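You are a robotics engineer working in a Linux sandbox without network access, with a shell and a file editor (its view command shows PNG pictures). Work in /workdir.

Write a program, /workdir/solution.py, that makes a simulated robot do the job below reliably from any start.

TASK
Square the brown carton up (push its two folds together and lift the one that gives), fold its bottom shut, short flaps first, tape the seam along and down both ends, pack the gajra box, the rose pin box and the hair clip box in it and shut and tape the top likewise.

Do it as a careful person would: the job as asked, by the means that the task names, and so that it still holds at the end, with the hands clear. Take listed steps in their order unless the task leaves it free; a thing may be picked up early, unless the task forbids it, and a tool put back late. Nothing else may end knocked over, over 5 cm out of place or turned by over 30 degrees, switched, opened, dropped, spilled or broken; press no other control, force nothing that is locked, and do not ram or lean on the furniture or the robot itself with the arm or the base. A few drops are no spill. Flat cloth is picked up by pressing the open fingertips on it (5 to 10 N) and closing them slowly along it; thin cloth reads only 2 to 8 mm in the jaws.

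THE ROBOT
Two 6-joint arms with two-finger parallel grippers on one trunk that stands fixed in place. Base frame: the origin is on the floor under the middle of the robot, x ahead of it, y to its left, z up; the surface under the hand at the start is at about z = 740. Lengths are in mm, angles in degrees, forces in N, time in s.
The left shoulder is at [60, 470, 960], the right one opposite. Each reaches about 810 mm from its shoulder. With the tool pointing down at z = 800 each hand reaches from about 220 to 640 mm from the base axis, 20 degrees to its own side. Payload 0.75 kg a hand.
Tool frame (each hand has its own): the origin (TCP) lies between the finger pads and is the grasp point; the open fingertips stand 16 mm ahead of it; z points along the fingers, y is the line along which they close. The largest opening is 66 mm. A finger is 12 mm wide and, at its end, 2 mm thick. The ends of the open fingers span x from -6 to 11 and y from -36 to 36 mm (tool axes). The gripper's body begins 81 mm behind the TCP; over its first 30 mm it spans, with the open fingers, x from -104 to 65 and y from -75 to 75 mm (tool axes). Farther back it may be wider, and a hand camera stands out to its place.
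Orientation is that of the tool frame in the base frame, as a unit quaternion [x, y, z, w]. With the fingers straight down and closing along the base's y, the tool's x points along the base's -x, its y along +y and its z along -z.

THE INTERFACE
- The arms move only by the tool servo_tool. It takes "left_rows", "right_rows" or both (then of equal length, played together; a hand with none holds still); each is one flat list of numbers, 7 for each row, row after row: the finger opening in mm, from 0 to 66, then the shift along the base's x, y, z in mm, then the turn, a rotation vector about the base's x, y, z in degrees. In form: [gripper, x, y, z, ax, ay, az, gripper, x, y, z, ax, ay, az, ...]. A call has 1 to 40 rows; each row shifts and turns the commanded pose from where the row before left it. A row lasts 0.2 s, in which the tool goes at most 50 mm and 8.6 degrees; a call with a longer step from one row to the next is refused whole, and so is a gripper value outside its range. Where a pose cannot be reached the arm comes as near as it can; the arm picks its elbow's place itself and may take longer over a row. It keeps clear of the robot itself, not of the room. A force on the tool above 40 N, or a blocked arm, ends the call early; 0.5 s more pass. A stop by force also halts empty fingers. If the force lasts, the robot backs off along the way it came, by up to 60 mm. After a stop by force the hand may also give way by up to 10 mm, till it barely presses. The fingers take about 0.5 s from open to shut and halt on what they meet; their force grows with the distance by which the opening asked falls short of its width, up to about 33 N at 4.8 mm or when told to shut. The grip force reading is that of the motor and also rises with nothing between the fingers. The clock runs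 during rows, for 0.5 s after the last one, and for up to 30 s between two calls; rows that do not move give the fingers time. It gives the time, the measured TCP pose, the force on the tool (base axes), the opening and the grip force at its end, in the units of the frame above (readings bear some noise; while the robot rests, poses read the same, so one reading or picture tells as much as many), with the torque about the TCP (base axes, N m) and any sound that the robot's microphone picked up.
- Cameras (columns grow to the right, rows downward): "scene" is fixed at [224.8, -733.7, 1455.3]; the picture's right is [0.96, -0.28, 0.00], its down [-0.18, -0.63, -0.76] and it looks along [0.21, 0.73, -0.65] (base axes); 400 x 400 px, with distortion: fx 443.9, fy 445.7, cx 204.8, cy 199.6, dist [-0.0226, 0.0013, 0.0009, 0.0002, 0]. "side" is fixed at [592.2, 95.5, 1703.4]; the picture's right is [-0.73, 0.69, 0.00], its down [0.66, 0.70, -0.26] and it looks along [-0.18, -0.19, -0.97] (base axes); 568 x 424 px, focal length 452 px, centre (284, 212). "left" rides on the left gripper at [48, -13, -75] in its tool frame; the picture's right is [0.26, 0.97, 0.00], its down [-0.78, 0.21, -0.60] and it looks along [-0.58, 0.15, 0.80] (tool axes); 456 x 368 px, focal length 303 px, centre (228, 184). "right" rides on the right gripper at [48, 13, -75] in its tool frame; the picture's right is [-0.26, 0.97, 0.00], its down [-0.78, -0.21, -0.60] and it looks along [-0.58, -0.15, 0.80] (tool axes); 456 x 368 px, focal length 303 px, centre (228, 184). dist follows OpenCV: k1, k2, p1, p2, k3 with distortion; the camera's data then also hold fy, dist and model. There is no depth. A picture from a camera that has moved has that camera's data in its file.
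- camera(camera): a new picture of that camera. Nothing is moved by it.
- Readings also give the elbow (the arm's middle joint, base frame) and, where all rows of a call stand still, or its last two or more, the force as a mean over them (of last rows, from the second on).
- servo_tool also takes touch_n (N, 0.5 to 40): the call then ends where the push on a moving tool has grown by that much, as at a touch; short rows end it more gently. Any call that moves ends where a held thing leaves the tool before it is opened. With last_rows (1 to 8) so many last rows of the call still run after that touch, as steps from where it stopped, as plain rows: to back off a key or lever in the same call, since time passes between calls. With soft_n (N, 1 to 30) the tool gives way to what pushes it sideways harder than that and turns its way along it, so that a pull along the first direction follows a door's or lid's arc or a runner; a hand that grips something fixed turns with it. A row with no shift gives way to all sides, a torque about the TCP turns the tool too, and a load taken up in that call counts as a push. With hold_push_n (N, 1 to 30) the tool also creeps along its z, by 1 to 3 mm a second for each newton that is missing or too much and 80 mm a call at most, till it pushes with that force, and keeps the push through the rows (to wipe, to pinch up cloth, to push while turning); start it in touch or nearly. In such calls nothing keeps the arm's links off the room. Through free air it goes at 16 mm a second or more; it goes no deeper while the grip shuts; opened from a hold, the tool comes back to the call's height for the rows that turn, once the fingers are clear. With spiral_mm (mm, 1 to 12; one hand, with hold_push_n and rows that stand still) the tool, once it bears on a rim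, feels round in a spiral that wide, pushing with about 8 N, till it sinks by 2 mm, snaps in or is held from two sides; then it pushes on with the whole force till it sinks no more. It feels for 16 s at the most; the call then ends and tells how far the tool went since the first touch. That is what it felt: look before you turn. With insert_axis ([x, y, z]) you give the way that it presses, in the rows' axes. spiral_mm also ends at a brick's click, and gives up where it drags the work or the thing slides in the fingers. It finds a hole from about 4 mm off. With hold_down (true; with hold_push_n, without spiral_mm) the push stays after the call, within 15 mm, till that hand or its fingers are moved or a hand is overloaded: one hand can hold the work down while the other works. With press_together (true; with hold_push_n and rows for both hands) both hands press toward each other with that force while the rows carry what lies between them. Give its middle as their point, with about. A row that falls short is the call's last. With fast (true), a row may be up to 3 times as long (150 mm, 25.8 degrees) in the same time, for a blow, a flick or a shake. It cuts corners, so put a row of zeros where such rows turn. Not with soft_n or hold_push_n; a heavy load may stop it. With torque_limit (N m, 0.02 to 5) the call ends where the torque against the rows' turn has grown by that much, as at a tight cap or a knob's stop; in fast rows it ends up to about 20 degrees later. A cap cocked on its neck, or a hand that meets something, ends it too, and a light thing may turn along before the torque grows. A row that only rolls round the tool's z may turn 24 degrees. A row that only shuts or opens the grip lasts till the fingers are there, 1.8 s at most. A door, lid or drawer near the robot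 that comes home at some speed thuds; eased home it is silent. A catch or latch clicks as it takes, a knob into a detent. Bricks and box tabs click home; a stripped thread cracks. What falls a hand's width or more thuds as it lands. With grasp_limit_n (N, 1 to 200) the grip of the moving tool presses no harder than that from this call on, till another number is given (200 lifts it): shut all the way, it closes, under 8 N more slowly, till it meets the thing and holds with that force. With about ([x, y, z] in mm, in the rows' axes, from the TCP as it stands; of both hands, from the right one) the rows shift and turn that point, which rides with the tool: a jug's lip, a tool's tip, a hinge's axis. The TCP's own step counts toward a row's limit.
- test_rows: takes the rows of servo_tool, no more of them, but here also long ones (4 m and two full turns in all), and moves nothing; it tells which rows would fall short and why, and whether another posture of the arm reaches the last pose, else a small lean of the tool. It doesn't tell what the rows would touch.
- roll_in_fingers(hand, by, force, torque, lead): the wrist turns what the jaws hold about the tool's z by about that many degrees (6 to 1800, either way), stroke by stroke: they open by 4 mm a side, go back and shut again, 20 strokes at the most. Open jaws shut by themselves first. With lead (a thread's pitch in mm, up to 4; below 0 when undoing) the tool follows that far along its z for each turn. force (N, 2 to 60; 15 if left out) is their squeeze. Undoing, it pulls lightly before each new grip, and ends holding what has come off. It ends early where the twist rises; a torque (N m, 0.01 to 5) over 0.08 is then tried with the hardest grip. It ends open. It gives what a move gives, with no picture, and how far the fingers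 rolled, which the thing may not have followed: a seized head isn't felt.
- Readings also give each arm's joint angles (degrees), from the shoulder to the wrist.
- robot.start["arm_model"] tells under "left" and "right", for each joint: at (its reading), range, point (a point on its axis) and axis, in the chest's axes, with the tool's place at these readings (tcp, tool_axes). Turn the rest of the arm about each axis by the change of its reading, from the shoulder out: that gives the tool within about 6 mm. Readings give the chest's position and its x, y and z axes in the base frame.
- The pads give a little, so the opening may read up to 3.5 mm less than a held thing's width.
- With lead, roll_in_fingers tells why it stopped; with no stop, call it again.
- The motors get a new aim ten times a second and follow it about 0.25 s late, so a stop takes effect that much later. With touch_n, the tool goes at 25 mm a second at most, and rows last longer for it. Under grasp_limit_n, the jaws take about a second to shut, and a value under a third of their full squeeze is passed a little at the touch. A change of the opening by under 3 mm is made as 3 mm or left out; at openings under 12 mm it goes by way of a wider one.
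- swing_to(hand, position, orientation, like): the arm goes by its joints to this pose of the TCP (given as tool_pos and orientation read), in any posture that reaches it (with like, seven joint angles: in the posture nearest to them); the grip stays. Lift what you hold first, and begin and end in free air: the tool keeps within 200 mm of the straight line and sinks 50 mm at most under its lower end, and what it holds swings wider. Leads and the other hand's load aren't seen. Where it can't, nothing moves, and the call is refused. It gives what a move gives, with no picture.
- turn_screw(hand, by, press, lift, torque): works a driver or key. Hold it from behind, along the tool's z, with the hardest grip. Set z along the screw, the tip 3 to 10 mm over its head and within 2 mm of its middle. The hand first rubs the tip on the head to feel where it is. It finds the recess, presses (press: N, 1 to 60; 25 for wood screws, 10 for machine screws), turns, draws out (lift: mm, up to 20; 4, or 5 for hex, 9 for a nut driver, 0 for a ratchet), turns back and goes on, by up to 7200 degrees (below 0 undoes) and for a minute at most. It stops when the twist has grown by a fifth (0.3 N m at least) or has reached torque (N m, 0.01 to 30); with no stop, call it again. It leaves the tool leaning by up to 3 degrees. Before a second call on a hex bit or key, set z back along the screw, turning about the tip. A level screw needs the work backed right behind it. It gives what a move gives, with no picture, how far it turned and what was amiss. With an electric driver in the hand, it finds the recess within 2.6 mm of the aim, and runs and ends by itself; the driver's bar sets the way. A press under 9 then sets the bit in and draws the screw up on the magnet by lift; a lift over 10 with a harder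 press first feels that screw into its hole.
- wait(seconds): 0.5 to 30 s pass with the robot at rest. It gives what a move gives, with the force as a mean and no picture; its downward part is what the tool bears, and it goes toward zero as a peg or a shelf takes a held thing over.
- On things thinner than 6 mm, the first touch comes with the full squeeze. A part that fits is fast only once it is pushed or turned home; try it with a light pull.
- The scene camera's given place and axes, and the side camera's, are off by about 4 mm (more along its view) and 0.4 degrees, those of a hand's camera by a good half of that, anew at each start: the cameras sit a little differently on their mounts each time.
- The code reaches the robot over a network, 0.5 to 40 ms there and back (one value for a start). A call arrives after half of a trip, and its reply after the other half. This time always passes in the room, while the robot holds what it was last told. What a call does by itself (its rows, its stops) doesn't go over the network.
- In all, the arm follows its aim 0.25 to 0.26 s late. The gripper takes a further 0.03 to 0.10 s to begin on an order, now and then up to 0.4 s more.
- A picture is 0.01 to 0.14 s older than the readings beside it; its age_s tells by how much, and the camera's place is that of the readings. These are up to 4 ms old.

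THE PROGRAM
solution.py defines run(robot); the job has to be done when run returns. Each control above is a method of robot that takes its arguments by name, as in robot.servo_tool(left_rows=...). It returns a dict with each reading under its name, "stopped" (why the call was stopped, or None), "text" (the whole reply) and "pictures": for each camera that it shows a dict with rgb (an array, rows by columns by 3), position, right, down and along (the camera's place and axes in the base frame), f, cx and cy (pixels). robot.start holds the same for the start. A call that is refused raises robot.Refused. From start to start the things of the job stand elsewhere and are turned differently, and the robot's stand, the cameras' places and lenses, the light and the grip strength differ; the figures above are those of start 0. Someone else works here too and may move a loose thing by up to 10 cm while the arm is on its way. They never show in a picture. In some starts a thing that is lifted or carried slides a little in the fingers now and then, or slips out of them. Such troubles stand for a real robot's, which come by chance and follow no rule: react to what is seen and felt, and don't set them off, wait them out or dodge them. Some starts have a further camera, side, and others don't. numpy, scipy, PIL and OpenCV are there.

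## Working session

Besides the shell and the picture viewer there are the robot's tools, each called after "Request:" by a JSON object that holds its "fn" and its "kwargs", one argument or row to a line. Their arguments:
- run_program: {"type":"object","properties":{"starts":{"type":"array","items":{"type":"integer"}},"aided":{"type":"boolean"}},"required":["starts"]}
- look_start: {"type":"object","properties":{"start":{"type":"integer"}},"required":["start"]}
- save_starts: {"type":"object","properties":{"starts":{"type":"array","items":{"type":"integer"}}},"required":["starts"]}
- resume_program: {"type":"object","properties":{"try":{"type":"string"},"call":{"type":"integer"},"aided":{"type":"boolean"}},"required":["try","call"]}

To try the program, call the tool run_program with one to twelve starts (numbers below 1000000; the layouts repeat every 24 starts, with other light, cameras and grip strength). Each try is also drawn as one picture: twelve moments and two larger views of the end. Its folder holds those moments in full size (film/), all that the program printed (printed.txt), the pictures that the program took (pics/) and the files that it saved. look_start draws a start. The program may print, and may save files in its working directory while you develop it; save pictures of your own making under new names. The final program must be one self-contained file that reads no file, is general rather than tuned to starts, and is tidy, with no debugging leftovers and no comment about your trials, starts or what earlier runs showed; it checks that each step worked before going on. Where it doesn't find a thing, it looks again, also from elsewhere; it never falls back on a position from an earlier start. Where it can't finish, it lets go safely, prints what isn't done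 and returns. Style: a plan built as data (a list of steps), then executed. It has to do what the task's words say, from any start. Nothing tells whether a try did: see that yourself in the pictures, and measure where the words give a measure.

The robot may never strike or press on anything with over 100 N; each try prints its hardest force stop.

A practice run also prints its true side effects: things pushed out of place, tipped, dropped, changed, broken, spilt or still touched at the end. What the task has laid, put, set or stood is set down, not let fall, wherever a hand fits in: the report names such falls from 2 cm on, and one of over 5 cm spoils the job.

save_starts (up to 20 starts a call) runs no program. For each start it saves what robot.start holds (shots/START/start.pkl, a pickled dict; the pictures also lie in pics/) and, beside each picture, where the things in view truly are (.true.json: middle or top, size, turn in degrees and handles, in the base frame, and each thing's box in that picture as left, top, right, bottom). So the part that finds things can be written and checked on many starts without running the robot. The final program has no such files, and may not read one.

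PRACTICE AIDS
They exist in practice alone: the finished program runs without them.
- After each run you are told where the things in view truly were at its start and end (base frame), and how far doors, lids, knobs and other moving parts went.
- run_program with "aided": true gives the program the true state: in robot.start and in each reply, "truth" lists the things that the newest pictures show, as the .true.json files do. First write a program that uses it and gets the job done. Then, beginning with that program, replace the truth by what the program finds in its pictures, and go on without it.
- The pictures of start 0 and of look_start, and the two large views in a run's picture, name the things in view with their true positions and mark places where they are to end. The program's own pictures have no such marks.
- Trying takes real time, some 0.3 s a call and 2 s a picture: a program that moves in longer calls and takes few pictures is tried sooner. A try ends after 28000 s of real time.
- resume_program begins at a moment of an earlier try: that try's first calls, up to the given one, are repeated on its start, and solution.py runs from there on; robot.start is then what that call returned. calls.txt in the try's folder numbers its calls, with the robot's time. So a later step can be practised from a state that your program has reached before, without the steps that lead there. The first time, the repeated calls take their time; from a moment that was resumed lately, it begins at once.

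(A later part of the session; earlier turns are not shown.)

```bash
cd /workdir; cat lg.sh lv.sh tr.sh; cut -c1-260 runs/107*/log.txt | head -90
```

```text
#!/bin/bash
# lg.sh [pattern]: log of the newest run(s), short
n=$(ls -d runs/* | tail -1 | cut -c6-8)
for d in runs/${1:-$n}_*; do echo "## $d"; cat $d/log.txt | sed -E 's/ T [^r]*roller/ roller/' | grep -E "${G:-.}" | grep -vE "${V:-^$}" | cut -c1-${W:-190} | tail -${N:-200}; done
#!/bin/bash
./lg.sh $1 | sed -E 's/ F\[[^]]*\]//g; s/ lag[0-9]+//g; s/\.([ ]|\])/\1/g; s/^ +\[[0-9]+\|[0-9]+\]//'
#!/bin/bash
# tr.sh NNN [B] [M]: context of the first M troubles of each start of a run
for d in $(ls -d runs/$1_* | sort -V); do echo "## $d $(grep -c TROUBLE $d/log.txt) troubles; $(tail -2 $d/log.txt | cut -c1-60 | tr '\n' ' ')"; sed -E 's/ T [^r]*roller/ roller/; s/\.([ ]|\])/\1/g; s/ lag[0-9]+//g' $d/log.txt | grep -m${3:-1} -B${2:-5} -A2 TROUBLE | cut -c1-${W:-170}; done
== 27 tack_seam  [1049|444] L[302 3 841] e[-2 1 -1] F[1 0 18] g66 T 380,-17,163 sh90 f90,90,90,90
  moved? Gun share 0.78 area 10188 d 0
   [1059|451] L[302 3 841] e[-2 1 -1] F[1 0 18] g66 R[407 -479 743] e[-2 -1 0] F[0 0 1] g55 T 380,-17,163 sh90 f90,90,90,90
   [1061|452] L[302 3 841] e[-2 1 -1] F[1 0 17] g66 R[407 -479 743] e[-2 -1 0] F[-1 -1 2] g22 T 380,-17,163 sh90 f90,90,90,90
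   [1064|453] L[302 3 841] e[-2 1 -1] F[0 2 19] g66 R[407 -480 900] e[-2 -2 -3] F[0 -1 -7] g22 T 380,-17,163 sh90 f90,90,90,90 roller[-305. -460. -54.] lean43 sw2 tw-47 rel[-0. -46. 1.] in[-177. 33. -25.]
   [1077|457] L[302 3 841] e[-2 1 -1] F[0 0 18] g66 R[559 -297 1352] e[0 2 -2] F[0 0 -5] g22 lag38 T 380,-17,163 sh90 f90,90,90,90 roller[-276. -145. 339.] lean22 sw20 tw32 rel[ 1. -12. 1.] in[-181. 38. -25.]
   [1079|458] L[302 3 841] e[-2 1 -1] F[0 0 18] g66 R[559 -296 1353] e[0 2 -2] F[0 0 -6] g22 lag38 T 380,-17,163 sh90 f90,90,90,90 roller[-277. -146. 339.] lean22 sw20 tw32 rel[ 0. -12. 0.] in[-181. 38. -25.]
  nose -11,2 sw-3 380,-17,163 sh90 f90,90,90,90 roller[-60. 7. 45.] lean14 sw4 tw-0 rel[-0. -12. 1.] in[-183. 36. -23.]
  nose 0,0 sw2 380,-17,163 sh90 f90,90,90,90 roller[-60. -3. 31.] lean14 sw1 tw0 rel[-0. -12. 1.] in[-183. 36. -23.]
   [1087|464] L[302 3 841] e[-2 1 -1] F[1 0 18] g66 R[382 1 1067] e[-1 1 -6] F[3 4 -4] g22 lag33 T 380,-17,163 sh90 f90,90,90,90 roller[4. -2. 38.] lean11 sw1 tw1 rel[-1. -12. 1.] in[-183. 37. -23.]
   [1089|465] L[302 3 841] e[-2 1 -1] F[0 1 17] g66 R[381 3 1035] e[-2 2 3] F[-1 0 0] g22 T 380,-17,163 sh90 f90,90,90,90 roller[4. -1. 6.] lean11 sw1 tw-2 rel[ 1. -12. 1.] in[-183. 36. -23.]
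   HEARD rip
   [1090|466] L[302 3 841] e[-2 1 -1] F[1 0 17] g66 R[381 3 1035] e[-2 3 12] F[0 0 4] g22 T 380,-17,163 sh90 f90,90,90,90 roller[3. 3. 6.] lean12 sw2 tw-1 rel[ 1. -12. 0.] in[-183. 37. -23.]
   [1091|467] L[302 3 841] e[-2 1 -1] F[0 -2 16] g66 R[382 4 1035] e[-1 3 19] F[0 1 7] g22 T 380,-17,163 sh90 f90,90,90,90 roller[3. 4. 6.] lean11 sw2 tw0 rel[-0. -10. 1.] in[-183. 36. -23.]
   HEARD rip rip
   [1094|468] L[302 3 841] e[-2 1 -1] F[1 -1 16] g66 R[450 -22 1030] e[9 -4 18] F[-2 -1 3] g22 T 380,-17,163 sh90 f90,90,90,90 roller[-29. -6. 5.] lean-1 sw0 tw1 rel[0. -9. 1.] in[-184. 37. -24.]
   HEARD rip
   [1096|469] L[302 3 841] e[-2 1 -1] F[1 -1 17] g66 R[475 -30 1030] e[9 -5 19] F[-3 -1 4] g22 T 380,-17,163 sh90 f90,90,90,90 roller[-53. -6. 5.] lean-1 sw0 tw1 rel[0. -9. 2.] in[-184. 37. -23.]
   HEARD rip
   [1098|470] L[302 3 841] e[-2 1 -1] F[1 -1 17] g66 R[499 -38 1029] e[9 -5 20] F[-3 -1 4] g22 T 380,-17,163 sh90 f90,90,90,90 roller[-77. -7. 5.] lean-2 sw-0 tw3 rel[-1. -9. 2.] in[-184. 37. -24.]
   HEARD rip
   [1100|471] L[302 3 841] e[-2 1 -1] F[0 1 19] g66 R[529 -54 1014] e[15 -14 4] F[-2 -2 -4] g22 lag26 T 380,-17,163 sh90 f90,90,90,90 roller[-115. -20. -11.] lean-0 sw-2 tw3 rel[-1. -8. 2.] in[-184. 36. -24.]
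   [1102|472] L[302 3 841] e[-2 1 -1] F[0 -1 18] g66 R[516 -40 1064] e[2 1 -6] F[1 0 -6] g22 lag48 T 380,-17,163 sh90 f90,90,90,90 roller[-99. -14. 40.] lean-0 sw-3 tw1 rel[-0. -8. 1.] in[-183. 37. -23.]
  roll_top -8 0 rips 6 g22
   [1103|473] L[302 3 841] e[-2 1 -1] F[0 0 19] g66 R[567 -58 1071] e[2 -2 2] F[-5 -2 -4] g22 lag33 T 380,-17,163 sh90 f90,90,90,90 roller[-136. -13. 52.] lean-6 sw-2 tw1 rel[-0. -9. 1.] in[-183. 38. -24.]
   [1105|474] L[306 3 892] e[2 1 0] F[0 -1 -1] g66 lag33 R[567 -58 1071] e[2 -2 2] F[-4 -1 -5] g22 lag33 T 378,-14,162 sh90 f90,90,90,90 roller[-138. -14. 51.] lean-6 sw-2 tw1 rel[-0. -9. 1.] in[-184. 37. -24.]
   [1117|479] L[392 39 843] e[-2 2 2] F[0 0 26] g50 lag45 R[567 -58 1071] e[2 -2 2] F[-4 -2 -4] g22 lag33 T 378,-14,162 sh90 f90,90,90,90 roller[-138. -14. 52.] lean-6 sw-2 tw1 rel[-0. -9. 1.] in[-183. 38. -24.]
== 28 tape_seam  [1117|479] L[392 39 843] e[-2 2 2] F[0 0 26] g50 lag45 R[567 -58 1071] e[2 -2 2] F[-4 -2 -4] g22 lag33 T 378,-14,162 sh90 f90,90,90,90 roller[-138. -14. 52.] lean-6 sw-2 tw1 rel[-0. -9. 1.] in[-183. 38. -24.]
   [1120|483] L[392 39 843] e[-2 2 2] F[1 0 27] g50 lag45 R[418 -7 1061] e[0 1 -4] F[3 2 -5] g22 lag33 T 378,-14,162 sh90 f90,90,90,90 roller[-33. -10. 33.] lean11 sw-2 tw2 rel[-1. -9. 1.] in[-184. 36. -23.]
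   HEARD snap rip
   [1122|484] L[392 39 843] e[-2 2 2] F[1 0 27] g50 lag45 R[418 -6 1034] e[0 2 10] F[0 0 2] g22 T 378,-14,162 sh90 f90,90,90,90 roller[-35. -7. 5.] lean11 sw-1 tw1 rel[-0. -9. 1.] in[-184. 36. -23.]
   [1124|485] L[392 39 843] e[-2 2 2] F[0 -1 26] g50 lag45 R[419 -5 1034] e[1 2 18] F[0 -1 6] g22 T 378,-14,162 sh90 f90,90,90,90 roller[-37. -3. 5.] lean12 sw-1 tw3 rel[-1. -8. 1.] in[-184. 36. -23.]
   HEARD rip rip
   [1126|486] L[392 39 843] e[-2 2 2] F[0 0 28] g50 lag45 R[357 16 1028] e[-5 6 18] F[2 2 4] g22 T 378,-14,162 sh90 f90,90,90,90 roller[-14. -1. 5.] lean24 sw-1 tw1 rel[-1. -8. 0.] in[-184. 35. -22.]
   HEARD rip
   [1128|487] L[392 39 843] e[-2 2 2] F[-1 0 26] g50 lag45 R[332 23 1028] e[-6 4 20] F[3 2 4] g22 T 378,-14,162 sh90 f90,90,90,90 roller[11. -2. 5.] lean25 sw-1 tw1 rel[-1. -8. 1.] in[-183. 35. -23.]
   HEARD rip
   [1130|488] L[392 39 843] e[-2 2 2] F[1 -1 26] g50 lag45 R[308 32 1028] e[-5 5 20] F[2 2 3] g22 T 378,-14,162 sh90 f90,90,90,90 roller[37. -1. 5.] lean25 sw-1 tw1 rel[-1. -8. 0.] in[-183. 36. -23.]
   HEARD rip
   [1132|489] L[392 39 843] e[-2 2 2] F[0 0 27] g50 lag45 R[284 39 1028] e[-5 4 20] F[3 2 3] g22 T 378,-14,162 sh90 f90,90,90,90 roller[62. -2. 5.] lean25 sw-1 tw1 rel[-1. -8. 1.] in[-184. 36. -23.]
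   HEARD rip
   [1133|490] L[392 39 843] e[-2 2 2] F[0 -1 27] g50 lag45 R[261 46 1028] e[-4 3 20] F[2 1 5] g22 T 378,-14,162 sh90 f90,90,90,90 roller[86. -2. 5.] lean25 sw-1 tw1 rel[-1. -8. 0.] in[-184. 36. -23.]
   [1135|491] L[392 39 843] e[-2 2 2] F[0 -1 28] g50 lag45 R[232 51 1018] e[-9 1 9] F[1 0 -3] g22 T 378,-14,162 sh90 f90,90,90,90 roller[120. -12. -6.] lean23 sw-2 tw2 rel[-1. -8. 1.] in[-184. 36. -23.]
   [1137|492] L[392 39 843] e[-2 2 2] F[0 -1 28] g50 lag45 R[243 49 1055] e[1 -1 -6] F[0 1 -6] g22 lag36 T 378,-14,162 sh90 f90,90,90,90 roller[111. -18. 32.] lean23 sw-5 tw2 rel[0. -8. 0.] in[-184. 36. -23.]
  roll_top -42 0 rips 7 g22
   HEARD snap
   [1143|496] L[392 39 843] e[-2 2 2] F[0 0 28] g50 lag45 R[546 -52 1059] e[1 -3 1] F[-5 -2 -4] g22 lag32 T 378,-14,162 sh90 f90,90,90,90 roller[-133. -17. 35.] lean-0 sw-3 tw1 rel[0. -8. 0.] in[-183. 38. -23.]
   [1145|497] L[392 39 843] e[-2 2 2] F[0 0 28] g50 lag45 R[581 -62 990] e[3 -2 3] F[-4 -2 -3] g22 lag32 T 378,-14,162 sh90 f90,90,90,90 roller[-132. -16. -22.] lean-12 sw-3 tw0 rel[0. -8. 0.] in[-184. 37. -23.]
   [1147|498] L[392 39 843] e[-2 2 2] F[0 -1 27] g50 lag45 R[562 -60 981] e[10 -8 -5] F[6 1 -6] g22 lag42 T 378,-14,162 sh90 f90,90,90,90 roller[-114. -20. -32.] lean-12 sw-3 tw1 rel[0. -8. 0.] in[-184. 38. -24.]
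   [1148|499] L[392 39 843] e[-2 2 2] F[0 -1 27] g50 lag45 R[560 -61 986] e[16 -16 -5] F[8 0 -6] g22 lag44 T 378,-14,162 sh90 f90,90,90,90 roller[-114. -20. -28.] lean-12 sw-3 tw2 rel[0. -8. -2.] in[-185. 37. -24.]
   [1150|500] L[392 39 843] e[-2 2 2] F[1 -1 27] g50 lag45 R[559 -59 987] e[22 -22 -5] F[9 0 -6] g23 lag47 T 378,-14,162 sh90 f90,90,90,90 roller[-114. -18. -28.] lean-11 sw-3 tw2 rel[0. -8. -6.] in[-185. 37. -23.]
   [1151|501] L[392 39 843] e[-2 2 2] F[0 0 28] g50 lag45 R[555 -55 988] e[23 -23 -3] F[9 0 -5] g25 lag47 T 378,-14,162 sh90 f90,90,90,90 roller[-114. -16. -29.] lean-9 sw-3 tw2 rel[-0. -8. -11.] in[-186. 37. -23.]
   [1152|502] L[392 39 843] e[-2 2 2] F[1 1 28] g50 lag46 R[552 -53 990] e[20 -22 -1] F[4 -3 -5] g26 lag40 T 378,-14,162 sh90 f90,90,90,90 roller[-115. -16. -31.] lean-8 sw-3 tw1 rel[ 0. -8. -15.] in[-187. 37. -23.]
   [1153|503] L[392 39 843] e[-2 2 2] F[0 0 27] g50 lag46 R[555 -53 991] e[23 -22 3] F[4 -4 -4] g27 lag35 T 378,-14,162 sh90 f90,90,90,90 roller[-116. -15. -29.] lean-9 sw-3 tw1 rel[-0. -7. -18.] in[-187. 37. -23.]
   [1154|504] L[392 39 843] e[-2 2 2] F[1 0 27] g50 lag46 R[558 -56 990] e[26 -25 6] F[4 -3 -4] g27 lag35 T 378,-14,162 sh90 f90,90,90,90 roller[-115. -17. -29.] lean-10 sw-3 tw1 rel[ 0. -7. -19.] in[-188. 37. -23.]
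   [1155|505] L[392 39 843] e[-2 2 2] F[1 0 27] g50 lag46 R[559 -57 990] e[27 -25 8] F[5 -4 -2] g28 lag33 T 378,-14,162 sh90 f90,90,90,90 roller[-113. -15. -28.] lean-11 sw-2 tw1 rel[-0. -7. -19.] in[-188. 37. -23.]
   [1156|506] L[392 39 843] e[-2 2 2] F[0 -1 27] g50 lag46 R[559 -57 989] e[27 -26 10] F[7 -3 -2] g28 lag32 T 378,-14,162 sh90 f90,90,90,90 roller[-116. -16. -30.] lean-10 sw-2 tw1 rel[-0. -7. -19.] in[-188. 37. -24.]
   [1159|507] L[392 39 843] e[-2 2 2] F[0 0 27] g50 lag45 R[580 -62 989] e[2 -2 3] F[-4 -1 -4] g22 lag33 T 378,-14,162 sh90 f90,90,90,90 roller[-132. 7. -32.] lean-11 sw4 tw2 rel[-0. -15. -0.] in[-190. 38. -24.]
   [1164|508] L[392 39 843] e[-2 2 2] F[0 -1 26] g50 lag45 R[371 8 1073] e[2 0 -6] F[3 3 -4] g22 lag32 T 378,-14,162 sh90 f90,90,90,90 roller[0. 9. 38.] lean15 sw4 tw0 rel[-1. -16. -0.] in[-190. 37. -24.]
  roll_wall -1 0 rips False g22
   [1169|512] L[392 39 843] e[-2 2 2] F[1 1 28] g50 lag45 R[540 -69 1058] e[1 -3 1] F[-4 -1 -5] g22 lag31 T 378,-14,162 sh90 f90,90,90,90 roller[-134. -14. 26.] lean0 sw4 tw2 rel[-0. -15. 0.] in[-189. 37. -24.]
   [1171|513] L[392 39 843] e[-2 2 2] F[0 0 27] g50 lag45 R[575 -81 987] e[2 -4 0] F[-4 -2 -4] g22 lag34 T 378,-14,162 sh90 f90,90,90,90 roller[-135. -15. -36.] lean-11 sw4 tw2 rel[ 0. -15. -1.] in[-190. 38. -24.]
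   [1173|514] L[392 39 843] e[-2 2 2] F[0 -1 28] g50 lag45 R[556 -77 981] e[10 -9 -6] F[7 2 -6] g22 lag41 T 378,-14,162 sh90 f90,90,90,90 roller[-115. -16. -42.] lean-11 sw4 tw3 rel[ 0. -15. -0.] in[-191. 38. -24.]
   HEARD rip
   [1174|515] L[392 39 843] e[-2 2 2] F[0 0 27] g50 lag45 R[554 -78 986] e[16 -16 -5] F[8 -1 -6] g22 lag42 T 378,-14,162 sh90 f90,90,90,90 roller[-114. -15. -37.] lean-11 sw4 tw3 rel[ 0. -15. -3.] in[-191. 38. -24.]
   HEARD rip
   [1176|516] L[392 39 843] e[-2 2 2] F[0 0 27] g50 lag45 R[554 -77 970] e[16 -15 4] F[4 -2 -3] g22 T 378,-14,162 sh90 f90,90,90,90 roller[-116. -15. -53.] lean-10 sw5 tw3 rel[ 0. -15. -3.] in[-191. 37. -24.]
   HEARD snap rip
   [1178|517] L[392 39 843] e[-2 2 2] F[0 -1 26] g50 lag45 R[576 -79 990] e[3 -2 3] F[-4 -2 -4] g22 lag30 T 378,-14,162 sh90 f90,90,90,90 roller[-137. -5. -34.] lean-10 sw6 tw2 rel[-0. -17. -1.] in[-191. 38. -24.]
   HEARD snap
   [1183|518] L[392 39 843] e[-2 2 2] F[1 0 26] g50 lag45 R[364 -8 1075] e[1 1 -5] F[3 3 -5] g22 lag30 T 378,-14,162 sh90 f90,90,90,90 roller[2. -2. 39.] lean15 sw5 tw1 rel[-2. -17. 0.] in[-190. 36. -23.]
  roll_wall -1 18 rips 2 g22
   [1190|522] L[392 39 843] e[-2 2 2] F[0 0 26] g50 lag45 R[110 53 1000] e[-1 -1 1] F[0 -3 -3] g22 T 378,-14,162 sh90 f90,90,90,90 roller[128. -1. 32.] lean61 sw10 tw-3 rel[-2. -16. 1.] in[-191. 34. -24.]
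   [1191|523] L[392 39 843] e[-2 2 2] F[1 0 26] g50 lag45 R[117 71 940] e[1 -1 2] F[0 -2 -3] g22 T 378,-14,162 sh90 f90,90,90,90 roller[126. -2. -29.] lean60 sw5 tw-3 rel[-2. -17. 0.] in[-191. 34. -23.]
   HEARD rip
   [1193|524] L[392 39 843] e[-2 2 2] F[0 -1 25] g50 lag45 R[127 66 935] e[-11 0 -3] F[-4 4 -6] g22 lag28 T 378,-14,162 sh90 f90,90,90,90 roller[118. -3. -38.] lean58 sw6 tw-4 rel[-2. -16. 2.] in[-191. 34. -23.]
   HEARD rip snap rip
   [1195|525] L[392 39 843] e[-2 2 2] F[0 1 26] g50 lag45 R[128 65 913] e[-10 -1 1] F[-4 1 -2] g22 T 378,-14,162 sh90 f90,90,90,90 roller[118. -3. -60.] lean58 sw6 tw-5 rel[-1. -17. 2.] in[-191. 34. -24.]
   [1197|526] L[392 39 843] e[-2 2 2] F[0 0 28] g50 lag45 R[116 70 934] e[0 -2 -3] F[1 0 -7] g22 lag30 T 378,-14,162 sh90 f90,90,90,90 roller[130. -4. -39.] lean58 sw5 tw-4 rel[-1. -17. 2.] in[-191. 34. -24.]
   HEARD snap
   [1203|527] L[392 39 843] e[-2 2 2] F[1 1 27] g50 lag45 R[353 -54 1078] e[4 -2 -1] F[-1 0 -4] g22 lag25 T 378,-14,162 sh90 f90,90,90,90 roller[2. -1. 45.] lean15 sw19 tw0 rel[-1. -17. 2.] in[-192. 37. -24.]
  roll_wall 1 18 rips 2 g22
== 29 end_taping  [1203|527] L[392 39 843] e[-2 2 2] F[1 1 27] g50 lag45 R[353 -54 1078] e[4 -2 -1] F[-1 0 -4] g22 lag25 T 378,-14,162 sh90 f90,90,90,90 roller[2. -1. 45.] lean15 sw19 tw0 rel[-1. -17. 2.] in[-192. 37. -24.]
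   [1205|528] L[403 65 898] e[0 -1 -4] F[1 0 -2] g50 R[353 -54 1078] e[3 -2 -1] F[-2 -1 -4] g22 lag25 T 378,-14,162 sh90 f90,90,90,90 roller[3. -1. 45.] lean14 sw19 tw1 rel[-1. -17. 2.] in[-192. 36. -24.]
   [1225|532] L[404 65 899] e[1 -1 -3] F[0 -1 -2] g50 R[404 -476 744] e[-1 -1 1] F[-1 1 3] g22 T 378,-14,162 sh90 f90,90,90,90
   [1227|533] L[404 65 899] e[1 -1 -3] F[1 -1 -2] g50 R[404 -477 744] e[-1 -1 1] F[0 0 0] g55 T 378,-14,162 sh90 f90,90,90,90
   [1228|534] L[404 65 899] e[1 -1 -3] F[0 0 -2] g50 R[406 -477 822] e[2 -1 -1] F[0 0 -2] g55 T 378,-14,162 sh90 f90,90,90,90
== END [1239|538] T 378,-14,162 sh90 f90,90,90,90
real 484s
```

```bash
cd /workdir && grep -l "left the tool" runs/*/log.txt | tail -30 | tr '\n' ' '; for r in 102_start10 102_start17 098_start1; do echo "## $r"; grep -B2 -A4 "left the tool" runs/$r/log.txt | cut -c1-200 | head -24; done; cat src/shapes.py | sed -n 1,120p
```

```text
runs/040_start12/log.txt runs/043_start12/log.txt runs/048_start12/log.txt runs/083_start1/log.txt runs/097_start1/log.txt runs/098_start1/log.txt runs/099_start14/log.txt runs/102_start10/log.txt runs/102_start15/log.txt runs/102_start17/log.txt ## 102_start10
== 2 find_stance  [111|41] T 443,-136,-90 sh2
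== 3 clear_table  [111|41] T 443,-136,-90 sh2
   STOPPED stopped in row 6 (left hand): the held thing left the tool; the commanded pose is now the measured one
== 4 slide_flat  [231|86] T 443,-136,-90 sh2
== 5 squeeze_open  [257|95] T 419,-134,-85 sh2
== 6 stand_up  [309|115] T 416,-98,-86 sh61
== 7 bend_square  [329|121] R[444 -155 896] e[1 -1 1] F[0 0 0] g3 T 377,-123,-91 sh65 f-0,-0,0,0
--
  moved? Gun share 0.79 area 5739 d 2
   HEARD thud
   STOPPED stopped in row 32 (right hand): the held thing left the tool; the commanded pose is now the measured one
!! TROUBLE ['tack_seam:1670', 'take_gun:1556', 'glide:959', 'must:954']
   [726|285] L[284 -6 908] e[-7 -2 3] F[-1 1 2] g66 R[594 -422 1219] e[0 0 0] F[-1 -1 0] g0 T 364,-23,161 sh88 f90,90,90,90
Trying to shut and tape the bottom: stopped in row 32 (right hand): the held thing left the tool.
== 10 shut_long_flaps  [745|295] T 366,-23,161 sh88 f90,90,90,90
== 11 tack_seam  [773|308] L[286 -1 908] e[-9 0 2] F[-2 0 22] g66 lag27 T 368,-21,161 sh88 f90,90,90,90
  gun red t 692,-561,69 err 231,-134,53
  moved? Gun share 0.80 area 4323 d 6
## 102_start17
== 27 tack_seam  [1116|456] L[342 6 839] e[-2 2 -3] F[1 1 17] g66 T 413,-24,157 sh90 f90,90,90,90
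  moved? Gun share 0.80 area 6286 d 7
   STOPPED stopped in row 14 (right hand): the held thing left the tool; the commanded pose is now the measured one
!! TROUBLE ['tack_seam:1670', 'take_gun:1555', 'must:954']
   [1133|466] L[342 5 841] e[-2 1 -1] F[-2 3 6] g66 R[463 -512 904] e[0 0 0] F[0 0 -1] g0 T 413,-24,157 sh90 f90,87,90,88
Trying to shut and tape the top: stopped in row 14 (right hand): the held thing left the tool.
== 26 shut_long_flaps  [1153|476] T 407,-21,158 sh90 f87,52,87,44
  carton 405,-22,158 sh90 f90,90,90,90 err -2,-2,-0 T 407,-21,158 sh90 f87,52,87,44
== 27 tack_seam  [1180|489] L[332 9 839] e[-1 3 -3] F[0 1 19] g66 T 406,-22,158 sh90 f90,90,90,90
  gun red t 472,-511,1 err 4,6,1
--
== 27 tack_seam  [1383|603] L[324 8 839] e[-3 3 -3] F[-1 1 18] g66 T 400,-21,160 sh91 f90,90,90,90
   HEARD thud
   STOPPED stopped in row 32 (right hand): the held thing left the tool; the commanded pose is now the measured one
!! TROUBLE ['tack_seam:1670', 'take_gun:1556', 'glide:959', 'must:954']
   [1406|614] L[324 8 841] e[-3 2 -1] F[-2 3 6] g66 R[594 -422 1216] e[0 0 0] F[-1 0 0] g0 T 400,-21,159 sh91 f90,88,90,88
!! FAILED RuntimeError('stopped in row 32 (right hand): the held thing left the tool') ['run:2041', 'execute:1880', 'f:2034']
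[1406|616] L[324 8 841] e[-3 2 -1] F[-2 3 6] g66 R[594 -422 1216] e[0 0 0] F[-1 0 0] g0 T 400,-21,159 sh91 f90,88,90,88
real 2545s
## 098_start1
12/31 t471.8 g21.9 F23.9 z1008 tilt54 rel[ -0. -47.  -0.] in[-37. -22. -28.]
   HEARD thud
   STOPPED stopped in row 3 (right hand): the held thing left the tool; the commanded pose is now the measured one
!! TROUBLE ['_probe:2038', 'must:944']
   [474|198] L[288 -4 911] e[-2 -1 5] F[0 0 7] g66 R[477 -451 1038] e[0 0 0] F[1 1 1] g0 T 372,-26,161 sh89 f89,84,90,86 roller[ -1. -573. -116.] lean-95 sw4 tw6 rel[155. 25. 26.] in[-196. 168. -303.]
!! FAILED RuntimeError('stopped in row 3 (right hand): the held thing left the tool') ['run:2020', 'execute:1860', 'f:2013']
[474|200] L[288 -4 911] e[-2 -1 5] F[0 0 7] g66 R[477 -451 1038] e[0 0 0] F[1 1 1] g0 T 372,-26,161 sh89 f89,84,90,86 roller[ -2. -574. -118.] lean-95 sw3 tw5 rel[156. 25. 26.] in[-198. 172. -301.]
real 55s

# ---------------------------------------------------------------- the things

BOXES = {"gajra box": vec(125, 52, 36), "hair clip box": vec(85, 50, 34), "rose pin box": vec(105, 45, 30)}
CARD = 3.5
LENGTH, WIDTH, FLAP = 200.0, 140.0, 70.0
SIDES, SHORT = ("near", "right", "far", "left"), ("near", "far")
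SIGNS = np.array([(1, 1), (1, -1), (-1, -1), (-1, 1)])


def quad(middle, a, b):
    return middle + SIGNS[:, :1] * a + SIGNS[:, 1:] * b


class Block:
    """A solid cuboid."""

    def __init__(self, centre, R, size):
        self.centre, self.R, self.half = np.asarray(centre, float), R, np.asarray(size, float) / 2

    def distance(self, points):
        beyond = np.abs((points - self.centre) @ self.R) - self.half
        return np.linalg.norm(np.maximum(beyond, 0), axis=-1) + np.minimum(beyond.max(axis=-1), 0)

    def faces(self):
        a = (self.R * self.half).T
        return np.array([quad(self.centre + s * a[i], a[i - 1], a[i - 2]) for i in range(3) for s in (1, -1)])


@dataclass
class Thing:
    """Something whose middle is at x, y and whose long side has the azimuth yaw."""
    x: float
    y: float
    yaw: float

    def at(self, along=0, across=0, z=TABLE):
        return vec(self.x, self.y, z) + az(self.yaw) * along + az(self.yaw + 90) * across

    def block(self, along, across, low, size):
        return Block(self.at(along, across, low + size[2] / 2), rot(Z, self.yaw), size)

    def faces(self):
        return np.concatenate([block.faces() for block in self.blocks()])

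    def corners(self):
        return self.faces().reshape(-1, 3)

    def apart(self, other):
        """Roughly how far, in mm, this pose is from another."""
        return np.hypot(self.x - other.x, self.y - other.y) + abs(wrap(self.yaw - other.yaw, 180))


@dataclass
class Box(Thing):
    name: str
    size: np.ndarray
    foot: float = TABLE

    def blocks(self):
        return [self.block(0, 0, self.foot, self.size)]


class Gun(Thing):
    """The tape gun as it lies, its nose toward yaw."""

    def blocks(self):
        return [self.block(-89, -18, TABLE, (128, 22, 49)), self.block(35, 8.5, TABLE, (104, 104, 58)),
                self.block(115, -35, TABLE, (76, 56, 56))]

    def faces(self):
        """Its red parts: the handle and the hub."""
        rim = np.array([self.at(35, 8.5, TABLE + 56) + az(a) * 38 for a in range(0, 390, 30)])
        hub = [[rim[::3][:4].mean(axis=0), *rim[i:i + 3]] for i in range(0, 12, 2)]
        return np.concatenate([self.block(-89, -18, TABLE + 9, (128, 22, 40)).faces(), hub])


@dataclass
class Nose(Thing):
    """The taped nose of the hanging gun. It travels toward yaw and the handle leans that way. The roller lies aside
    to the left of x, y, z, and the nose is swung to the left."""
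    z: float
    lean: float
    aside: float = 0.0
    swing: float = 0.0

    def axes(self):
        return gun_axes(az(self.yaw), self.lean) @ rot(Y, -self.swing)

    def faces(self):
        rim = np.array([vec(-100, 5, 0)] + [az(a) * 12.5 for a in range(-85, 96, 30)] + [vec(-100, 15, 0)])
        band = np.array([[a + Z * 24, b + Z * 24, b - Z * 24, a - Z * 24] for a, b in zip(rim, rim[1:])])
        return self.at(0, self.aside, self.z) + band @ self.axes().T


class Leaflet(Thing):
    """The leaning sheet, given by the middle of its foot, with yaw pointing to its back."""

    def blocks(self):
        R = rot(Z, self.yaw) @ rot(Y, 36)
        return [Block(self.at() + R @ vec(60, 0, 164), R, (120, 420, 328))]


@dataclass
class Carton(Thing):
    """The carton: lying, standing bottom up on its top flaps, or upright. Shear is the angle between its walls.
    Standing, its yaw points to the robot, and the last four tell how far the upper flaps are folded in."""
    stance: str = "lying"
    shear: float = 2.0
    near: float = 0.0
    right: float = 0.0
    far: float = 0.0
    left: float = 0.0

    def is_open(self):
        return self.stance != "lying" or self.shear > 35

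    def frame(self):
        """Its middle, and the directions of the long walls, the short walls and the tube."""
        e = az(self.yaw)
```

```bash
cd /workdir && cat src/moves.py; sed -n 1,215p src/eyes.py
```

```text
# ---------------------------------------------------------------- planning free moves


def clearance(ways, blocks, opening=None, load=None):
    """The least distance of a hand, and of the points it carries, from some blocks."""
    points = []
    for way in ways:
        opening = opening if way.grip is None else way.grip
        local = hand_points(opening or 0) if load is None else np.r_[hand_points(opening or 0), load]
        points.append(way.tip + local @ way.R.T)
    return min([block.distance(np.concatenate(points)).min() for block in blocks], default=np.inf)


def ease(hand, ways, blocks):
    """Up to 24 for a path that keeps off the arm's limits and the blocks; 0 where it cannot be taken."""
    room = min(clearance(densely(ways), blocks), 12)
    play = min(margin(hand, ways), 12) if room > 0 else 0
    return room + play if play > 0 else 0


def choose(hand, options, blocks=()):
    """Of (cost, waypoints, result) options, the result that is easiest for its cost."""
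    best = (-np.inf, None)
    for cost, ways, result in sorted(options, key=lambda option: option[0]):
        if 24 - cost <= best[0]:
            break
        value = ease(hand, ways, blocks)
        if value and value - cost > best[0]:
            best = (value - cost, result)
    return best[1]


def joint_path(hand, stops):
    """Joint angles in small steps through these postures."""
    path = []
    for a, b in zip(stops, stops[1:]):
        count = 1 + int(np.abs((b - a) / vec(4, 5, 5, 7, 7, 7)).max())
        path += [a + (b - a) * t for t in np.arange(1, count + 1) / count]
    return path


def route(hand, first, last, blocks, opening, load=None):
    """Postures to pass between two postures so as to keep clear of the blocks."""
    def lifted(q, height):
        tip, R = chain(hand, q)[:2]
        return joints(hand, tip + Z * height, R, q)

    def room(path):
        return clearance([Way(*chain(hand, q)[:2]) for q in path], blocks, opening, load)

    enough, best = min(25, room([first, last]) - 3), (-np.inf, None)
    for up, over, back in sorted(product((0, 50, 110, 180), (0, 50, 110, 180), (0, 15, 35)),
                                 key=lambda option: option[0] + option[1] + 6 * option[2]):
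        a, b = lifted(first, up), lifted(last, over)
        stops = [first, a, (a + b) / 2 - vec(0, back, 0, 0, 0, 0), b, last]
        if all(np.all(np.abs(q - stop)[3:] < 45) and q[4] < 122 for q, stop in ((a, first), (b, last))):
            best = max(best, (room(joint_path(hand, stops)), stops), key=lambda option: option[0])
        if best[0] >= enough:
            break
    return best[1]


def touch_down(way):
    """Waypoints that ease a hand down onto something hard and then build up its push."""
    return ([way.shifted(Z * height, way.grip) for height in range(15, -1, -3)]
            + [way.shifted(0, way.grip, way.push * share) for share in (0.3, 0.65, 1)])


def box_grip(box, tilt=0, along=0, side=0, depth=20):
    """The fingertips' pose for holding a box across its width."""
    return Way(box.at(along, 0, box.foot + box.size[2] - depth), rot(az(box.yaw), side) @ leaning(az(box.yaw), tilt))


def carried(way, frame):
    """A function that gives the waypoint for other places of a frame (origin, axes) that is fixed to the hand."""
    tip, R = frame[1].T @ (way.tip - frame[0]), frame[1].T @ way.R
    return lambda origin, axes, **more: Way(origin + axes @ tip, axes @ R, **more)


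def wall_frame(carton):
    """The frame of the long wall by which the carton is stood up and carried."""
    (hinge, out), k = carton.hinge("right"), carton.frame()[3]
    return hinge, np.column_stack([np.cross(out, k), out, k])


def gun_grip(gun):
    """The fingertips' pose for holding the lying gun by its handle."""
    tip, R = gun.at(-43, -18, TABLE + 3), rot(Z, gun.yaw) @ DOWN @ HALF_TURN
    roll = joints("right", tip, R)[5]
    return Way(tip, R @ rot(Z, np.clip(roll, -167, 167) - roll), 55)


def gun_axes(t, lean):
    """The axes of the gun hanging nose down, leaning toward the direction t in which it travels."""
    nose, flank = -Z * cos(lean) - t * sin(lean), np.cross(Z, t)
    return np.column_stack([nose, np.cross(flank, nose), flank])

# ---------------------------------------------------------------- seeing

# hue of (log R/G, log G/B), how far it may stray either way, and the least saturation
COLOURS = {"carton": (56, 15, 0.22), "gajra box": (-25, 17, 0.2), "hair clip box": (84, 13, 0.35),
           "rose pin box": (152, 30, 0.16), "red": (5, 13, 0.5), "tape": (56, 16, 0.5)}
PLATE = np.array([quad(vec(x, y, 830), X * 60, Y * 100) for x in (112, -8) for y in range(-600, 601, 200)])


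def colour_of(thing):
    return {Gun: "red", Nose: "tape", Carton: "carton"}.get(type(thing)) or thing.name


class View:
    """A picture with its camera."""

    def __init__(self, camera, picture, q=None):
        self.camera, self.lens, self.q = camera, picture, q
        self.place(np.zeros(6))
        self.log = np.log(cv2.GaussianBlur(picture["rgb"].astype(np.float32), (0, 0), 0.6) + 6)
        self.clear = np.ones(self.log.shape[:2], np.float32)
        self.white, self.doubt = np.zeros(3, np.float32), {}

    def place(self, mount, zero=None):
        """Corrects the camera's pose by a shift and a turn on its mount, and by its arm's zero errors."""
        axes = vec(*(self.lens[key] for key in ("right", "down", "along")))
        self.origin, self.axes = self.lens["position"] + mount[:3] @ axes, rmat(mount[3:]) @ axes
        if zero is not None:
            (read, A), (true, B) = (chain(self.camera, q)[:2] for q in (self.q, self.q + zero))
            self.origin, self.axes = true + B @ A.T @ (self.origin - read), self.axes @ A @ B.T

    def project(self, points):
        p = (points - self.origin) @ self.axes.T
        p = p[..., :2] / np.maximum(p[..., 2:], 8)
        r2 = np.minimum((p**2).sum(axis=-1, keepdims=True), 1)
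        p = p * (1 + self.lens.get("dist", [0])[0] * r2)
        return p * (self.lens["f"], self.lens.get("fy", self.lens["f"])) + (self.lens["cx"] - 0.5, self.lens["cy"] - 0.5)

    def sample(self, image, points):
        pixels = self.project(points).astype(np.float32)
        return cv2.remap(image, pixels[..., 0], pixels[..., 1], cv2.INTER_LINEAR)

    def outline(self, faces, corner=(0, 0), shape=None, zoom=1):
        """The mask of these faces in the picture, or in an enlarged window of it."""
        mask = np.zeros(shape or self.clear.shape, np.uint8)
        for face in np.rint(((self.project(faces) - corner + 0.5) * zoom - 0.5) * 16).astype(np.int32):
            cv2.fillConvexPoly(mask, face, 1, shift=4)
        return mask

    def hide(self, points, radius):
        """Leaves out what balls round these points cover."""
        for pixel, depth in zip(self.project(points), (points - self.origin) @ self.axes[2]):
            if depth > radius:
                cv2.circle(self.clear, tuple(pixel.astype(int).tolist()), int(self.lens["f"] * radius / depth + 1), 0, -1)

    def hide_arm(self, hand, q, opening):
        tip, R, places, _ = chain(hand, q)
        for a, b, radius in ((places[0] - Z * 110, places[0], 70), (places[0], places[2], 60),
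                             (places[2], places[3], 45), (places[3], tip - R[:, 2] * 110, 42)):
            self.hide(np.linspace(a, b, 10), radius)
        points = tip + hand_points(opening) @ R.T
        self.hide(points[:30], 12)
        self.hide(points[30:], 24)

    def evidence(self, colour):
        """For each pixel, from 1 where it has this colour to -1 where it has not; 0 where it tells nothing."""
        hue, stray, least = COLOURS[colour]
        r, g, b = np.moveaxis(self.log - self.white, 2, 0)
        along, across = (r - g) * cos(hue) + (g - b) * sin(hue), (g - b) * cos(hue) - (r - g) * sin(hue)
        bright = (self.log - self.white).mean(axis=2) * (colour in BOXES)
        least = least * np.clip(1 - 2 * bright, 0.5, 1)
        match = np.minimum((along - least) / (0.5 * least), (along * sin(stray) + 0.03 - np.abs(across)) / 0.05)
        glare = ((self.log.max(axis=2) > np.log(250)) | (bright > 0.3)) & (match < 0)
        known = self.clear * ~glare * ~self.doubt.get(colour, np.False_)
        return (np.clip(match, -1, 1) * known).astype(np.float32)

    def rim(self, thing, reach):
        """Points on a thing's outline, in its own axes, with the outline's normal and the pixel where its colour ends."""
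        corners, evidence = thing.corners(), self.evidence(colour_of(thing))
        depths, pixels = (corners - self.origin) @ self.axes[2], self.project(corners)
        if depths.min() < 30:
            return []
        hull, found = cv2.convexHull(pixels.astype(np.float32), returnPoints=False)[:, 0], []
        span = int(reach * self.lens["f"] / depths.mean()) + 5
        for i, j in zip(hull, np.roll(hull, -1)):
            count = min(int(np.linalg.norm(pixels[j] - pixels[i]) / 7), 14)
            for point in np.linspace(corners[i], corners[j], 2 * count + 1)[1::2]:
                normal = unit(pixels[j] - pixels[i])[::-1] * (1, -1)
                line = np.float32(self.project(point) + np.arange(-span, span, 0.25)[:, None] * normal)
                values = cv2.remap(evidence, line[None, :, 0], line[None, :, 1], cv2.INTER_LINEAR)[0]
                drop = np.convolve(values, np.arange(-14, 15).clip(-1, 1) / 28, "valid")
                if drop.max() > 0.7:
                    found.append(((point - thing.at()) @ rot(Z, thing.yaw), normal, line[14 + drop.argmax()]))
        return [np.array(column) for column in zip(*found)]


class Match:
    """Scores poses of a thing by how much of its colour they cover in some views."""

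    def __init__(self, views, thing, reach):
        self.windows = []
        for view in views:
            evidence = view.evidence(colour_of(thing))
            scale = view.lens["f"] / np.linalg.norm(thing.at() - view.origin)
            pixels, size = view.project(thing.faces()).reshape(-1, 2), evidence.shape[::-1]
            low = np.clip(pixels.min(axis=0) - reach * scale, 0, size).astype(int)
            high = np.clip(pixels.max(axis=0) + reach * scale, 0, size).astype(int)
            if (high - low).min() > 3:
                zoom = int(np.clip(350 // (high - low).max(), 1, 4))
                window = cv2.resize(evidence[low[1]:high[1], low[0]:high[0]], None, fx=zoom, fy=zoom)
                self.windows.append((view, low, zoom, window / (zoom * scale)**2))

    def score(self, thing, measure=lambda values: values):
        faces = thing.faces()
        return sum(float(measure(window[view.outline(faces, low, window.shape, zoom) > 0]).sum())
                   for view, low, zoom, window in self.windows)

    def share(self, thing):
        """The share of the thing's visible area that has its colour, and that area in mm²."""
        area = self.score(thing, np.abs)
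        return 0.5 + 0.5 * self.score(thing) / (area + 1), area

    def climb(self, thing, step, least=0.4, keys=("x", "y", "yaw"), pull=0.1):
        """The best pose nearby; what the views leave open stays as it was."""
        def value(shift):
            moved = replace(thing, **{key: getattr(thing, key) + d for key, d in zip(keys, shift)})
            return self.score(moved) - pull * shift @ shift, moved

        shift = np.zeros(len(keys))
        best, found = value(shift)
        while step >= least:
            before = best
            for move in np.concatenate([np.eye(len(keys)), -np.eye(len(keys))]) * step:
                score, moved = value(shift + move)
                if score > best:
                    best, found, shift = score, moved, shift + move
            step /= 1 if best > before else 2
        return found


def floor_grid(yaw, along, across, z=TABLE):
    return az(yaw) * along[:, None, None] + az(yaw + 90) * across[None, :, None] + Z * z


class Eyes:
    """Finds the things in the cameras' pictures."""

    def __init__(self, rig):
        self.rig = rig
        self.fixed = [name for name in ("side", "scene") if name in rig.robot.start["pictures"]]
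        self.white, self.doubt = {}, {}
        self.mount = {name: np.zeros(6) for name in (*HANDS, *self.fixed)}
        self.first = [self.view(hand, rig.robot.start["pictures"].get(hand)) for hand in HANDS]

    def view(self, camera, picture=None):
        picture = picture or self.rig.robot.camera(camera=camera)["pictures"][camera]
        view = View(camera, picture, self.rig.read_angles(camera) if camera in HANDS else None)
        view.place(self.mount[camera], self.rig.zero.get(camera))
        for hand in HANDS:
            if camera != hand:
                view.hide_arm(hand, self.rig.angles(hand), self.rig.width(hand))
        view.clear[view.outline(PLATE) > 0] = 0
        if camera not in self.white:
            grid = floor_grid(0, np.arange(260, 620, 6), np.arange(-520, 160, 6))
            colours = view.sample(view.log, grid)[view.sample(view.clear, grid) > 0.9]
            grey = colours[(np.ptp(colours, axis=1) < 0.3) & (colours.mean(axis=1) > np.log(85))]
            self.white[camera] = np.median(grey, axis=0) if len(grey) > 30 else np.full(3, 5, np.float32)
        view.white, view.doubt = self.white[camera], self.doubt.get(camera, {})
        if camera in HANDS:
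            brightest, grey = view.log.max(axis=2), np.ptp(view.log - view.white, axis=2) < 0.45
            view.clear[brightest < view.log.mean() - np.where(grey, 0.3, 0.8)] = 0
        return view

    def views(self):
        return [self.view(camera) for camera in self.fixed]

    def steps(self, views, yaw, along, across):
        """For each view, the change of colour in the direction yaw over the table's plane, and where it is known."""
        grid = floor_grid(yaw, along, across)
        for view in views:
            plain = view.clear * (np.ptp(view.log - view.white, axis=2) < 0.35)
            layers = np.dstack([view.log, plain])
            near, far = (np.mean([view.sample(layers, grid + az(yaw) * d * side) for d in (3, 8, 13)], axis=0)
                         for side in (-1, 1))
            yield (far - near)[..., :3], (near[..., 3] > 0.9) & (far[..., 3] > 0.6)

    def find_leaflet(self, views):
        along, across, found = np.arange(440, 760, 2.0), np.arange(-620, 260, 5.0), []
        for yaw in range(-14, 15, 2):
            rise = sum((np.clip(step.mean(axis=2), -0.1, 0.25) - 0.06) * known
                       for step, known in self.steps(views, yaw, along, across))
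            rise = cv2.blur(rise, (84, 3), borderType=cv2.BORDER_CONSTANT)[:, 42:-42]
            i, j = np.unravel_index(rise.argmax(), rise.shape)
            found.append((rise.max(), *(az(yaw) * along[i] + az(yaw + 90) * across[j + 42])[:2], yaw))
        return Leaflet(*max(found)[1:])

    def find_edge(self, views, yaw, along, across, things, faint=0):
        """How far toward yaw the table's top goes or, with only faint edges in sight, how far it can be seen."""
        grid, strength, seen = floor_grid(yaw, along, across), 0, 0
        bare = np.all([block.distance(grid) > 22 for thing in things for block in thing.blocks()], axis=0)
        for step, known in self.steps(views, yaw, along, across):
            step = np.dstack([np.clip(step.mean(axis=2), -0.2, 0.2), 4 * np.clip(np.diff(step, axis=2), -0.05, 0.05)])
            strength = strength + np.linalg.norm(cv2.blur(step * (known & bare)[..., None], (15, 1)), axis=2).sum(axis=1)
            seen = seen + known.mean(axis=1)
        strength = np.maximum(strength - np.median(strength), 0)
        if strength.max() < faint:
            return along[seen >= 0.2 * seen.max()][-1]
        first = np.argmax(strength > 0.7 * strength.max())
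        return along[first + np.argmax(strength[first:first + 5])]

    def search(self, views, things, region, keys=("x", "y", "yaw")):
        """The best of these shapes anywhere in a region of the table, or None."""
        xs, ys = np.arange(*region[0], 6.0), np.arange(*region[1], 6.0)
        size = things[0].corners()
        grid = floor_grid(0, xs, ys, size[:, 2].mean())
```

```bash
cd /workdir && sed -n 215,262p src/eyes.py; sed -n 160,181p src/shapes.py; cat crop.py mont.py; ls runs/098_start1/pics | tail -4; cat x6.py | head -30
```

```text
        grid = floor_grid(0, xs, ys, size[:, 2].mean())
        seen = sum(view.sample(np.maximum(view.evidence(colour_of(things[0])), 0), grid) for view in views)
        seen = cv2.GaussianBlur(seen, (0, 0), size[:, :2].std(axis=0).mean() / 10)
        i, j = np.unravel_index(seen.argmax(), seen.shape)
        starts = [replace(thing, x=xs[i] + thing.x, y=ys[j] + thing.y) for thing in things]
        match = Match(views, starts[0], 110)
        found = max((match.climb(start, 16, 4, keys, pull=0) for start in starts), key=match.score)
        found = self.refine(views, found, keys)
        for view in views if len(views) > 1 else ():
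            found = found or self.search([view], things, region, keys)
        return found

    def refine(self, views, thing, keys=("x", "y", "yaw"), step=4):
        """The pose near the given one, or None where the thing is not seen there."""
        match = Match(views, thing, 25 + 6 * step)
        found = match.climb(thing, step, keys=keys)
        share, area = match.share(found)
        return found if share > 0.55 and area > 1200 else None

    def has_moved(self, thing):
        match = Match(self.views(), thing, 100)
        share, area = match.share(thing)
        return area > 1200 and (share < 0.5 or match.climb(thing, 8, 2, pull=2).apart(thing) > 15)

    def out_of_view(self, hand):
        """A resting pose in which the arm hides little of the table."""
        grid, options = floor_grid(0, np.arange(250, 620, 20), np.arange(-600, 250, 20), 780), []
        for waist in (-40, -20, 0, 20):
            q = vec(waist, -22, 112, 0, 90, 0)
            views = [View(camera, self.rig.robot.start["pictures"][camera]) for camera in self.fixed]
            for view in views:
                view.hide_arm(hand, q, 66)
            options.append((sum(view.sample(view.clear, grid).mean() for view in views) - abs(waist - 10) / 4000, waist, q))
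        return Way(*chain(hand, max(options)[2])[:2], 66)

    def calibrate(self, views, things):
        """Finds the errors of the arms' joints and of the cameras' mounts from outlines seen from many sides.
        The things' poses, and how far blur moves each one's outline, are found along with them."""
        spread = np.concatenate([(1.3, 0.7, 0.7, 3.5, 2.5, 3)] * 2 + [(1.5, 1.5, 2, 0.2, 0.2, 0.2)] * 2
                                + [(3, 3, 5, 0.3, 0.3, 0.3)] * len(self.fixed) + [(12, 12, 5, 1)] * len(things))

        def arrange(x):
            zeros, mounts, shifts = np.split(x, (12, len(x) - 4 * len(things)))
            zeros, mounts = dict(zip(HANDS, zeros.reshape(-1, 6))), dict(zip(self.mount, mounts.reshape(-1, 6)))
            for view in views:
                view.place(mounts[view.camera], zeros.get(view.camera))
            return zeros, mounts, [(replace(thing, x=thing.x + dx, y=thing.y + dy, yaw=thing.yaw + turn), blur)
                                   for thing, (dx, dy, turn, blur) in zip(things, shifts.reshape(-1, 4))]
        return [Block(R @ (low + high) / 2, R, high - low)]


def hand_points(opening):
    """Points on the outside of a gripper, from the fingertips in the tool's axes."""
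    points = [(x, side * (opening / 2 + 2 + 0.31 * d), -d) for d in (0, 15, 30, 48, 65)
              for x in (-6 - 0.34 * d, 0, 6 + 0.43 * d) for side in (1, -1)]
    points += [(x, y, -d) for d in (88, 111) for x in (-33, 0, 33) for y in (-75, -38, 0, 38, 75)]
    points += [(65, y, -d) for d in (81, 111) for y in (-25, 0, 25)]
    points += [(x, y, -d) for d in (111, 151) for x in (-55, -108) for y in (-22, 22)]
    points += [(x, y, -d) for d in (165, 216) for x, y in 28 * SIGNS]
    return np.array(points)


def arm_blocks(hand, q):
    """A gripper's fingers, body and cameras, its wrist and its forearm."""
    tip, R, places, axes = chain(hand, q)
    parts = (((3, 0, -45), (50, 60, 70)), ((0, 0, -100), (66, 150, 26)), ((50, 0, -96), (32, 50, 32)),
             ((-80, 0, -131), (56, 46, 42)), ((0, 0, -175), (60, 60, 130)))
    along = unit(places[3] - places[2])
    return [Block(tip + R @ centre, R, size) for centre, size in parts] + [
        Block((places[2] + places[3]) / 2, tool(along, axes[4]), (60, 70, FOREARM + 40))]
#!/usr/bin/env python3
"""crop.py scale  file:x0,y0,x1,y1 ... -> v/b.png (files relative to newest run's pics)"""
import sys,glob,os; from PIL import Image
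d=sorted(glob.glob('runs/*'))[-1]+'/pics/'; k=float(sys.argv[1]); ims=[]
for a in sys.argv[2:]:
    f,b=a.split(':'); f=f if os.path.exists(f) else glob.glob(d+f+'*.png')[0]; im=Image.open(f).convert('RGB').crop(tuple(map(int,b.split(',')))); ims.append(im.resize((int(im.width*k),int(im.height*k)),Image.LANCZOS))
o=Image.new('RGB',(sum(i.width for i in ims),max(i.height for i in ims))); x=0
for i in ims: o.paste(i,(x,0)); x+=i.width
o.save('v/b.png')
#!/usr/bin/env python3
"""mont.py out cols scale files..."""
import sys,cv2,numpy as np,os
out,cols,sc=sys.argv[1],int(sys.argv[2]),float(sys.argv[3])
ims=[]
for f in sys.argv[4:]:
    im=cv2.imread(f)
    im=cv2.resize(im,None,fx=sc,fy=sc,interpolation=cv2.INTER_CUBIC if sc>1 else cv2.INTER_AREA)
    cv2.putText(im,os.path.basename(f)[:-4],(4,16),0,0.55,(0,255,255),2)
    ims.append(im)
H=max(i.shape[0] for i in ims);W=max(i.shape[1] for i in ims)
rows=(len(ims)+cols-1)//cols
M=np.zeros((rows*H,cols*W,3),np.uint8)
for k,i in enumerate(ims):
    M[k//cols*H:k//cols*H+i.shape[0],k%cols*W:k%cols*W+i.shape[1]]=i
cv2.imwrite(out,M)
235_side.json
235_side.png
236_scene.json
236_scene.png
_must=Job.must
def must(s,**k):
    w=k.get('right'); w=w[-1] if isinstance(w,list) else w
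    if w is not None and 'left' in k and np.linalg.norm(w.push)>5.5: OPT['verbose']=2
    _must(s,**k)
Job.must=must
```

```bash
cd /workdir && python3 mont.py v/a.png 2 1.3 runs/098_start1/pics/235_side.png runs/098_start1/pics/236_scene.png $(ls runs/102_start17/pics/*.png | tail -2); cat off.py
```

```text
"""offline replay of a run's pictures: jobs(run,step) yields (job, feed)"""
import pickle,sys,glob,json,zlib,os,builtins
from PIL import Image
exec(''.join(open(f'/workdir/src/{f}.py').read() for f in('head','core','shapes','eyes','moves','job','main')))
_d=open('/workdir/src/dev.py').read(); TRUTH={}
exec(_d[_d.index('def true_carton'):_d.index('def status')]); exec(_d[_d.index('def flat'):_d.index('def run(')])
np.set_printoptions(precision=0,suppress=True,linewidth=200)
class Feed:
    Refused=KeyError
    def __init__(s,d):
        s.SN,s.SH=pickle.load(open(d+'/data.pkl','rb')); fs=sorted((f for f in glob.glob(d+'/pics/*.png')),key=lambda f:int(os.path.basename(f).split('_')[0]))
        cams=[c for _,c,_,_ in s.SH]; names=[f.split('_')[-1][:-4] for f in fs]
        k=[i for i in range(len(fs)) if names[i:i+len(cams)]==cams][-1]; s.fs=fs[k:k+len(cams)]; s.i=0
    def seek(s,n): s.i=[i for i,x in enumerate(s.SH) if x[0]>n][0]
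    def camera(s,camera):
        while s.SH[s.i][1]!=camera: s.i+=1
        s.n,_,r,T=s.SH[s.i]; f=s.file=s.fs[s.i]; s.i+=1; s.job.rig.reading=r; TRUTH.clear(); TRUTH.update(T)
        p=json.load(open(f[:-3]+'json')); p['rgb']=np.array(Image.open(f).convert('RGB')); return {'pictures':{camera:p}}
def jobs(run,*steps):
    for d in sorted(glob.glob(f'/workdir/runs/{run}*'),key=lambda d:(d.split('_start')[0],int(d.split('start')[1]))):
        feed=Feed(d)
        for j,(i,t,n,st) in enumerate(feed.SN):
            if i in steps:
                job=unflat(pickle.loads(zlib.decompress(st))[0]); job.eyes.rig=job.rig; job.rig.robot=feed; feed.job=job
                feed.end=feed.SN[j+1][2] if j+1<len(feed.SN) else 1e9
                try: feed.seek(n)
                except IndexError: continue
                yield f"{d.split('/')[-1].replace('start','')}/{i}",job,feed
```

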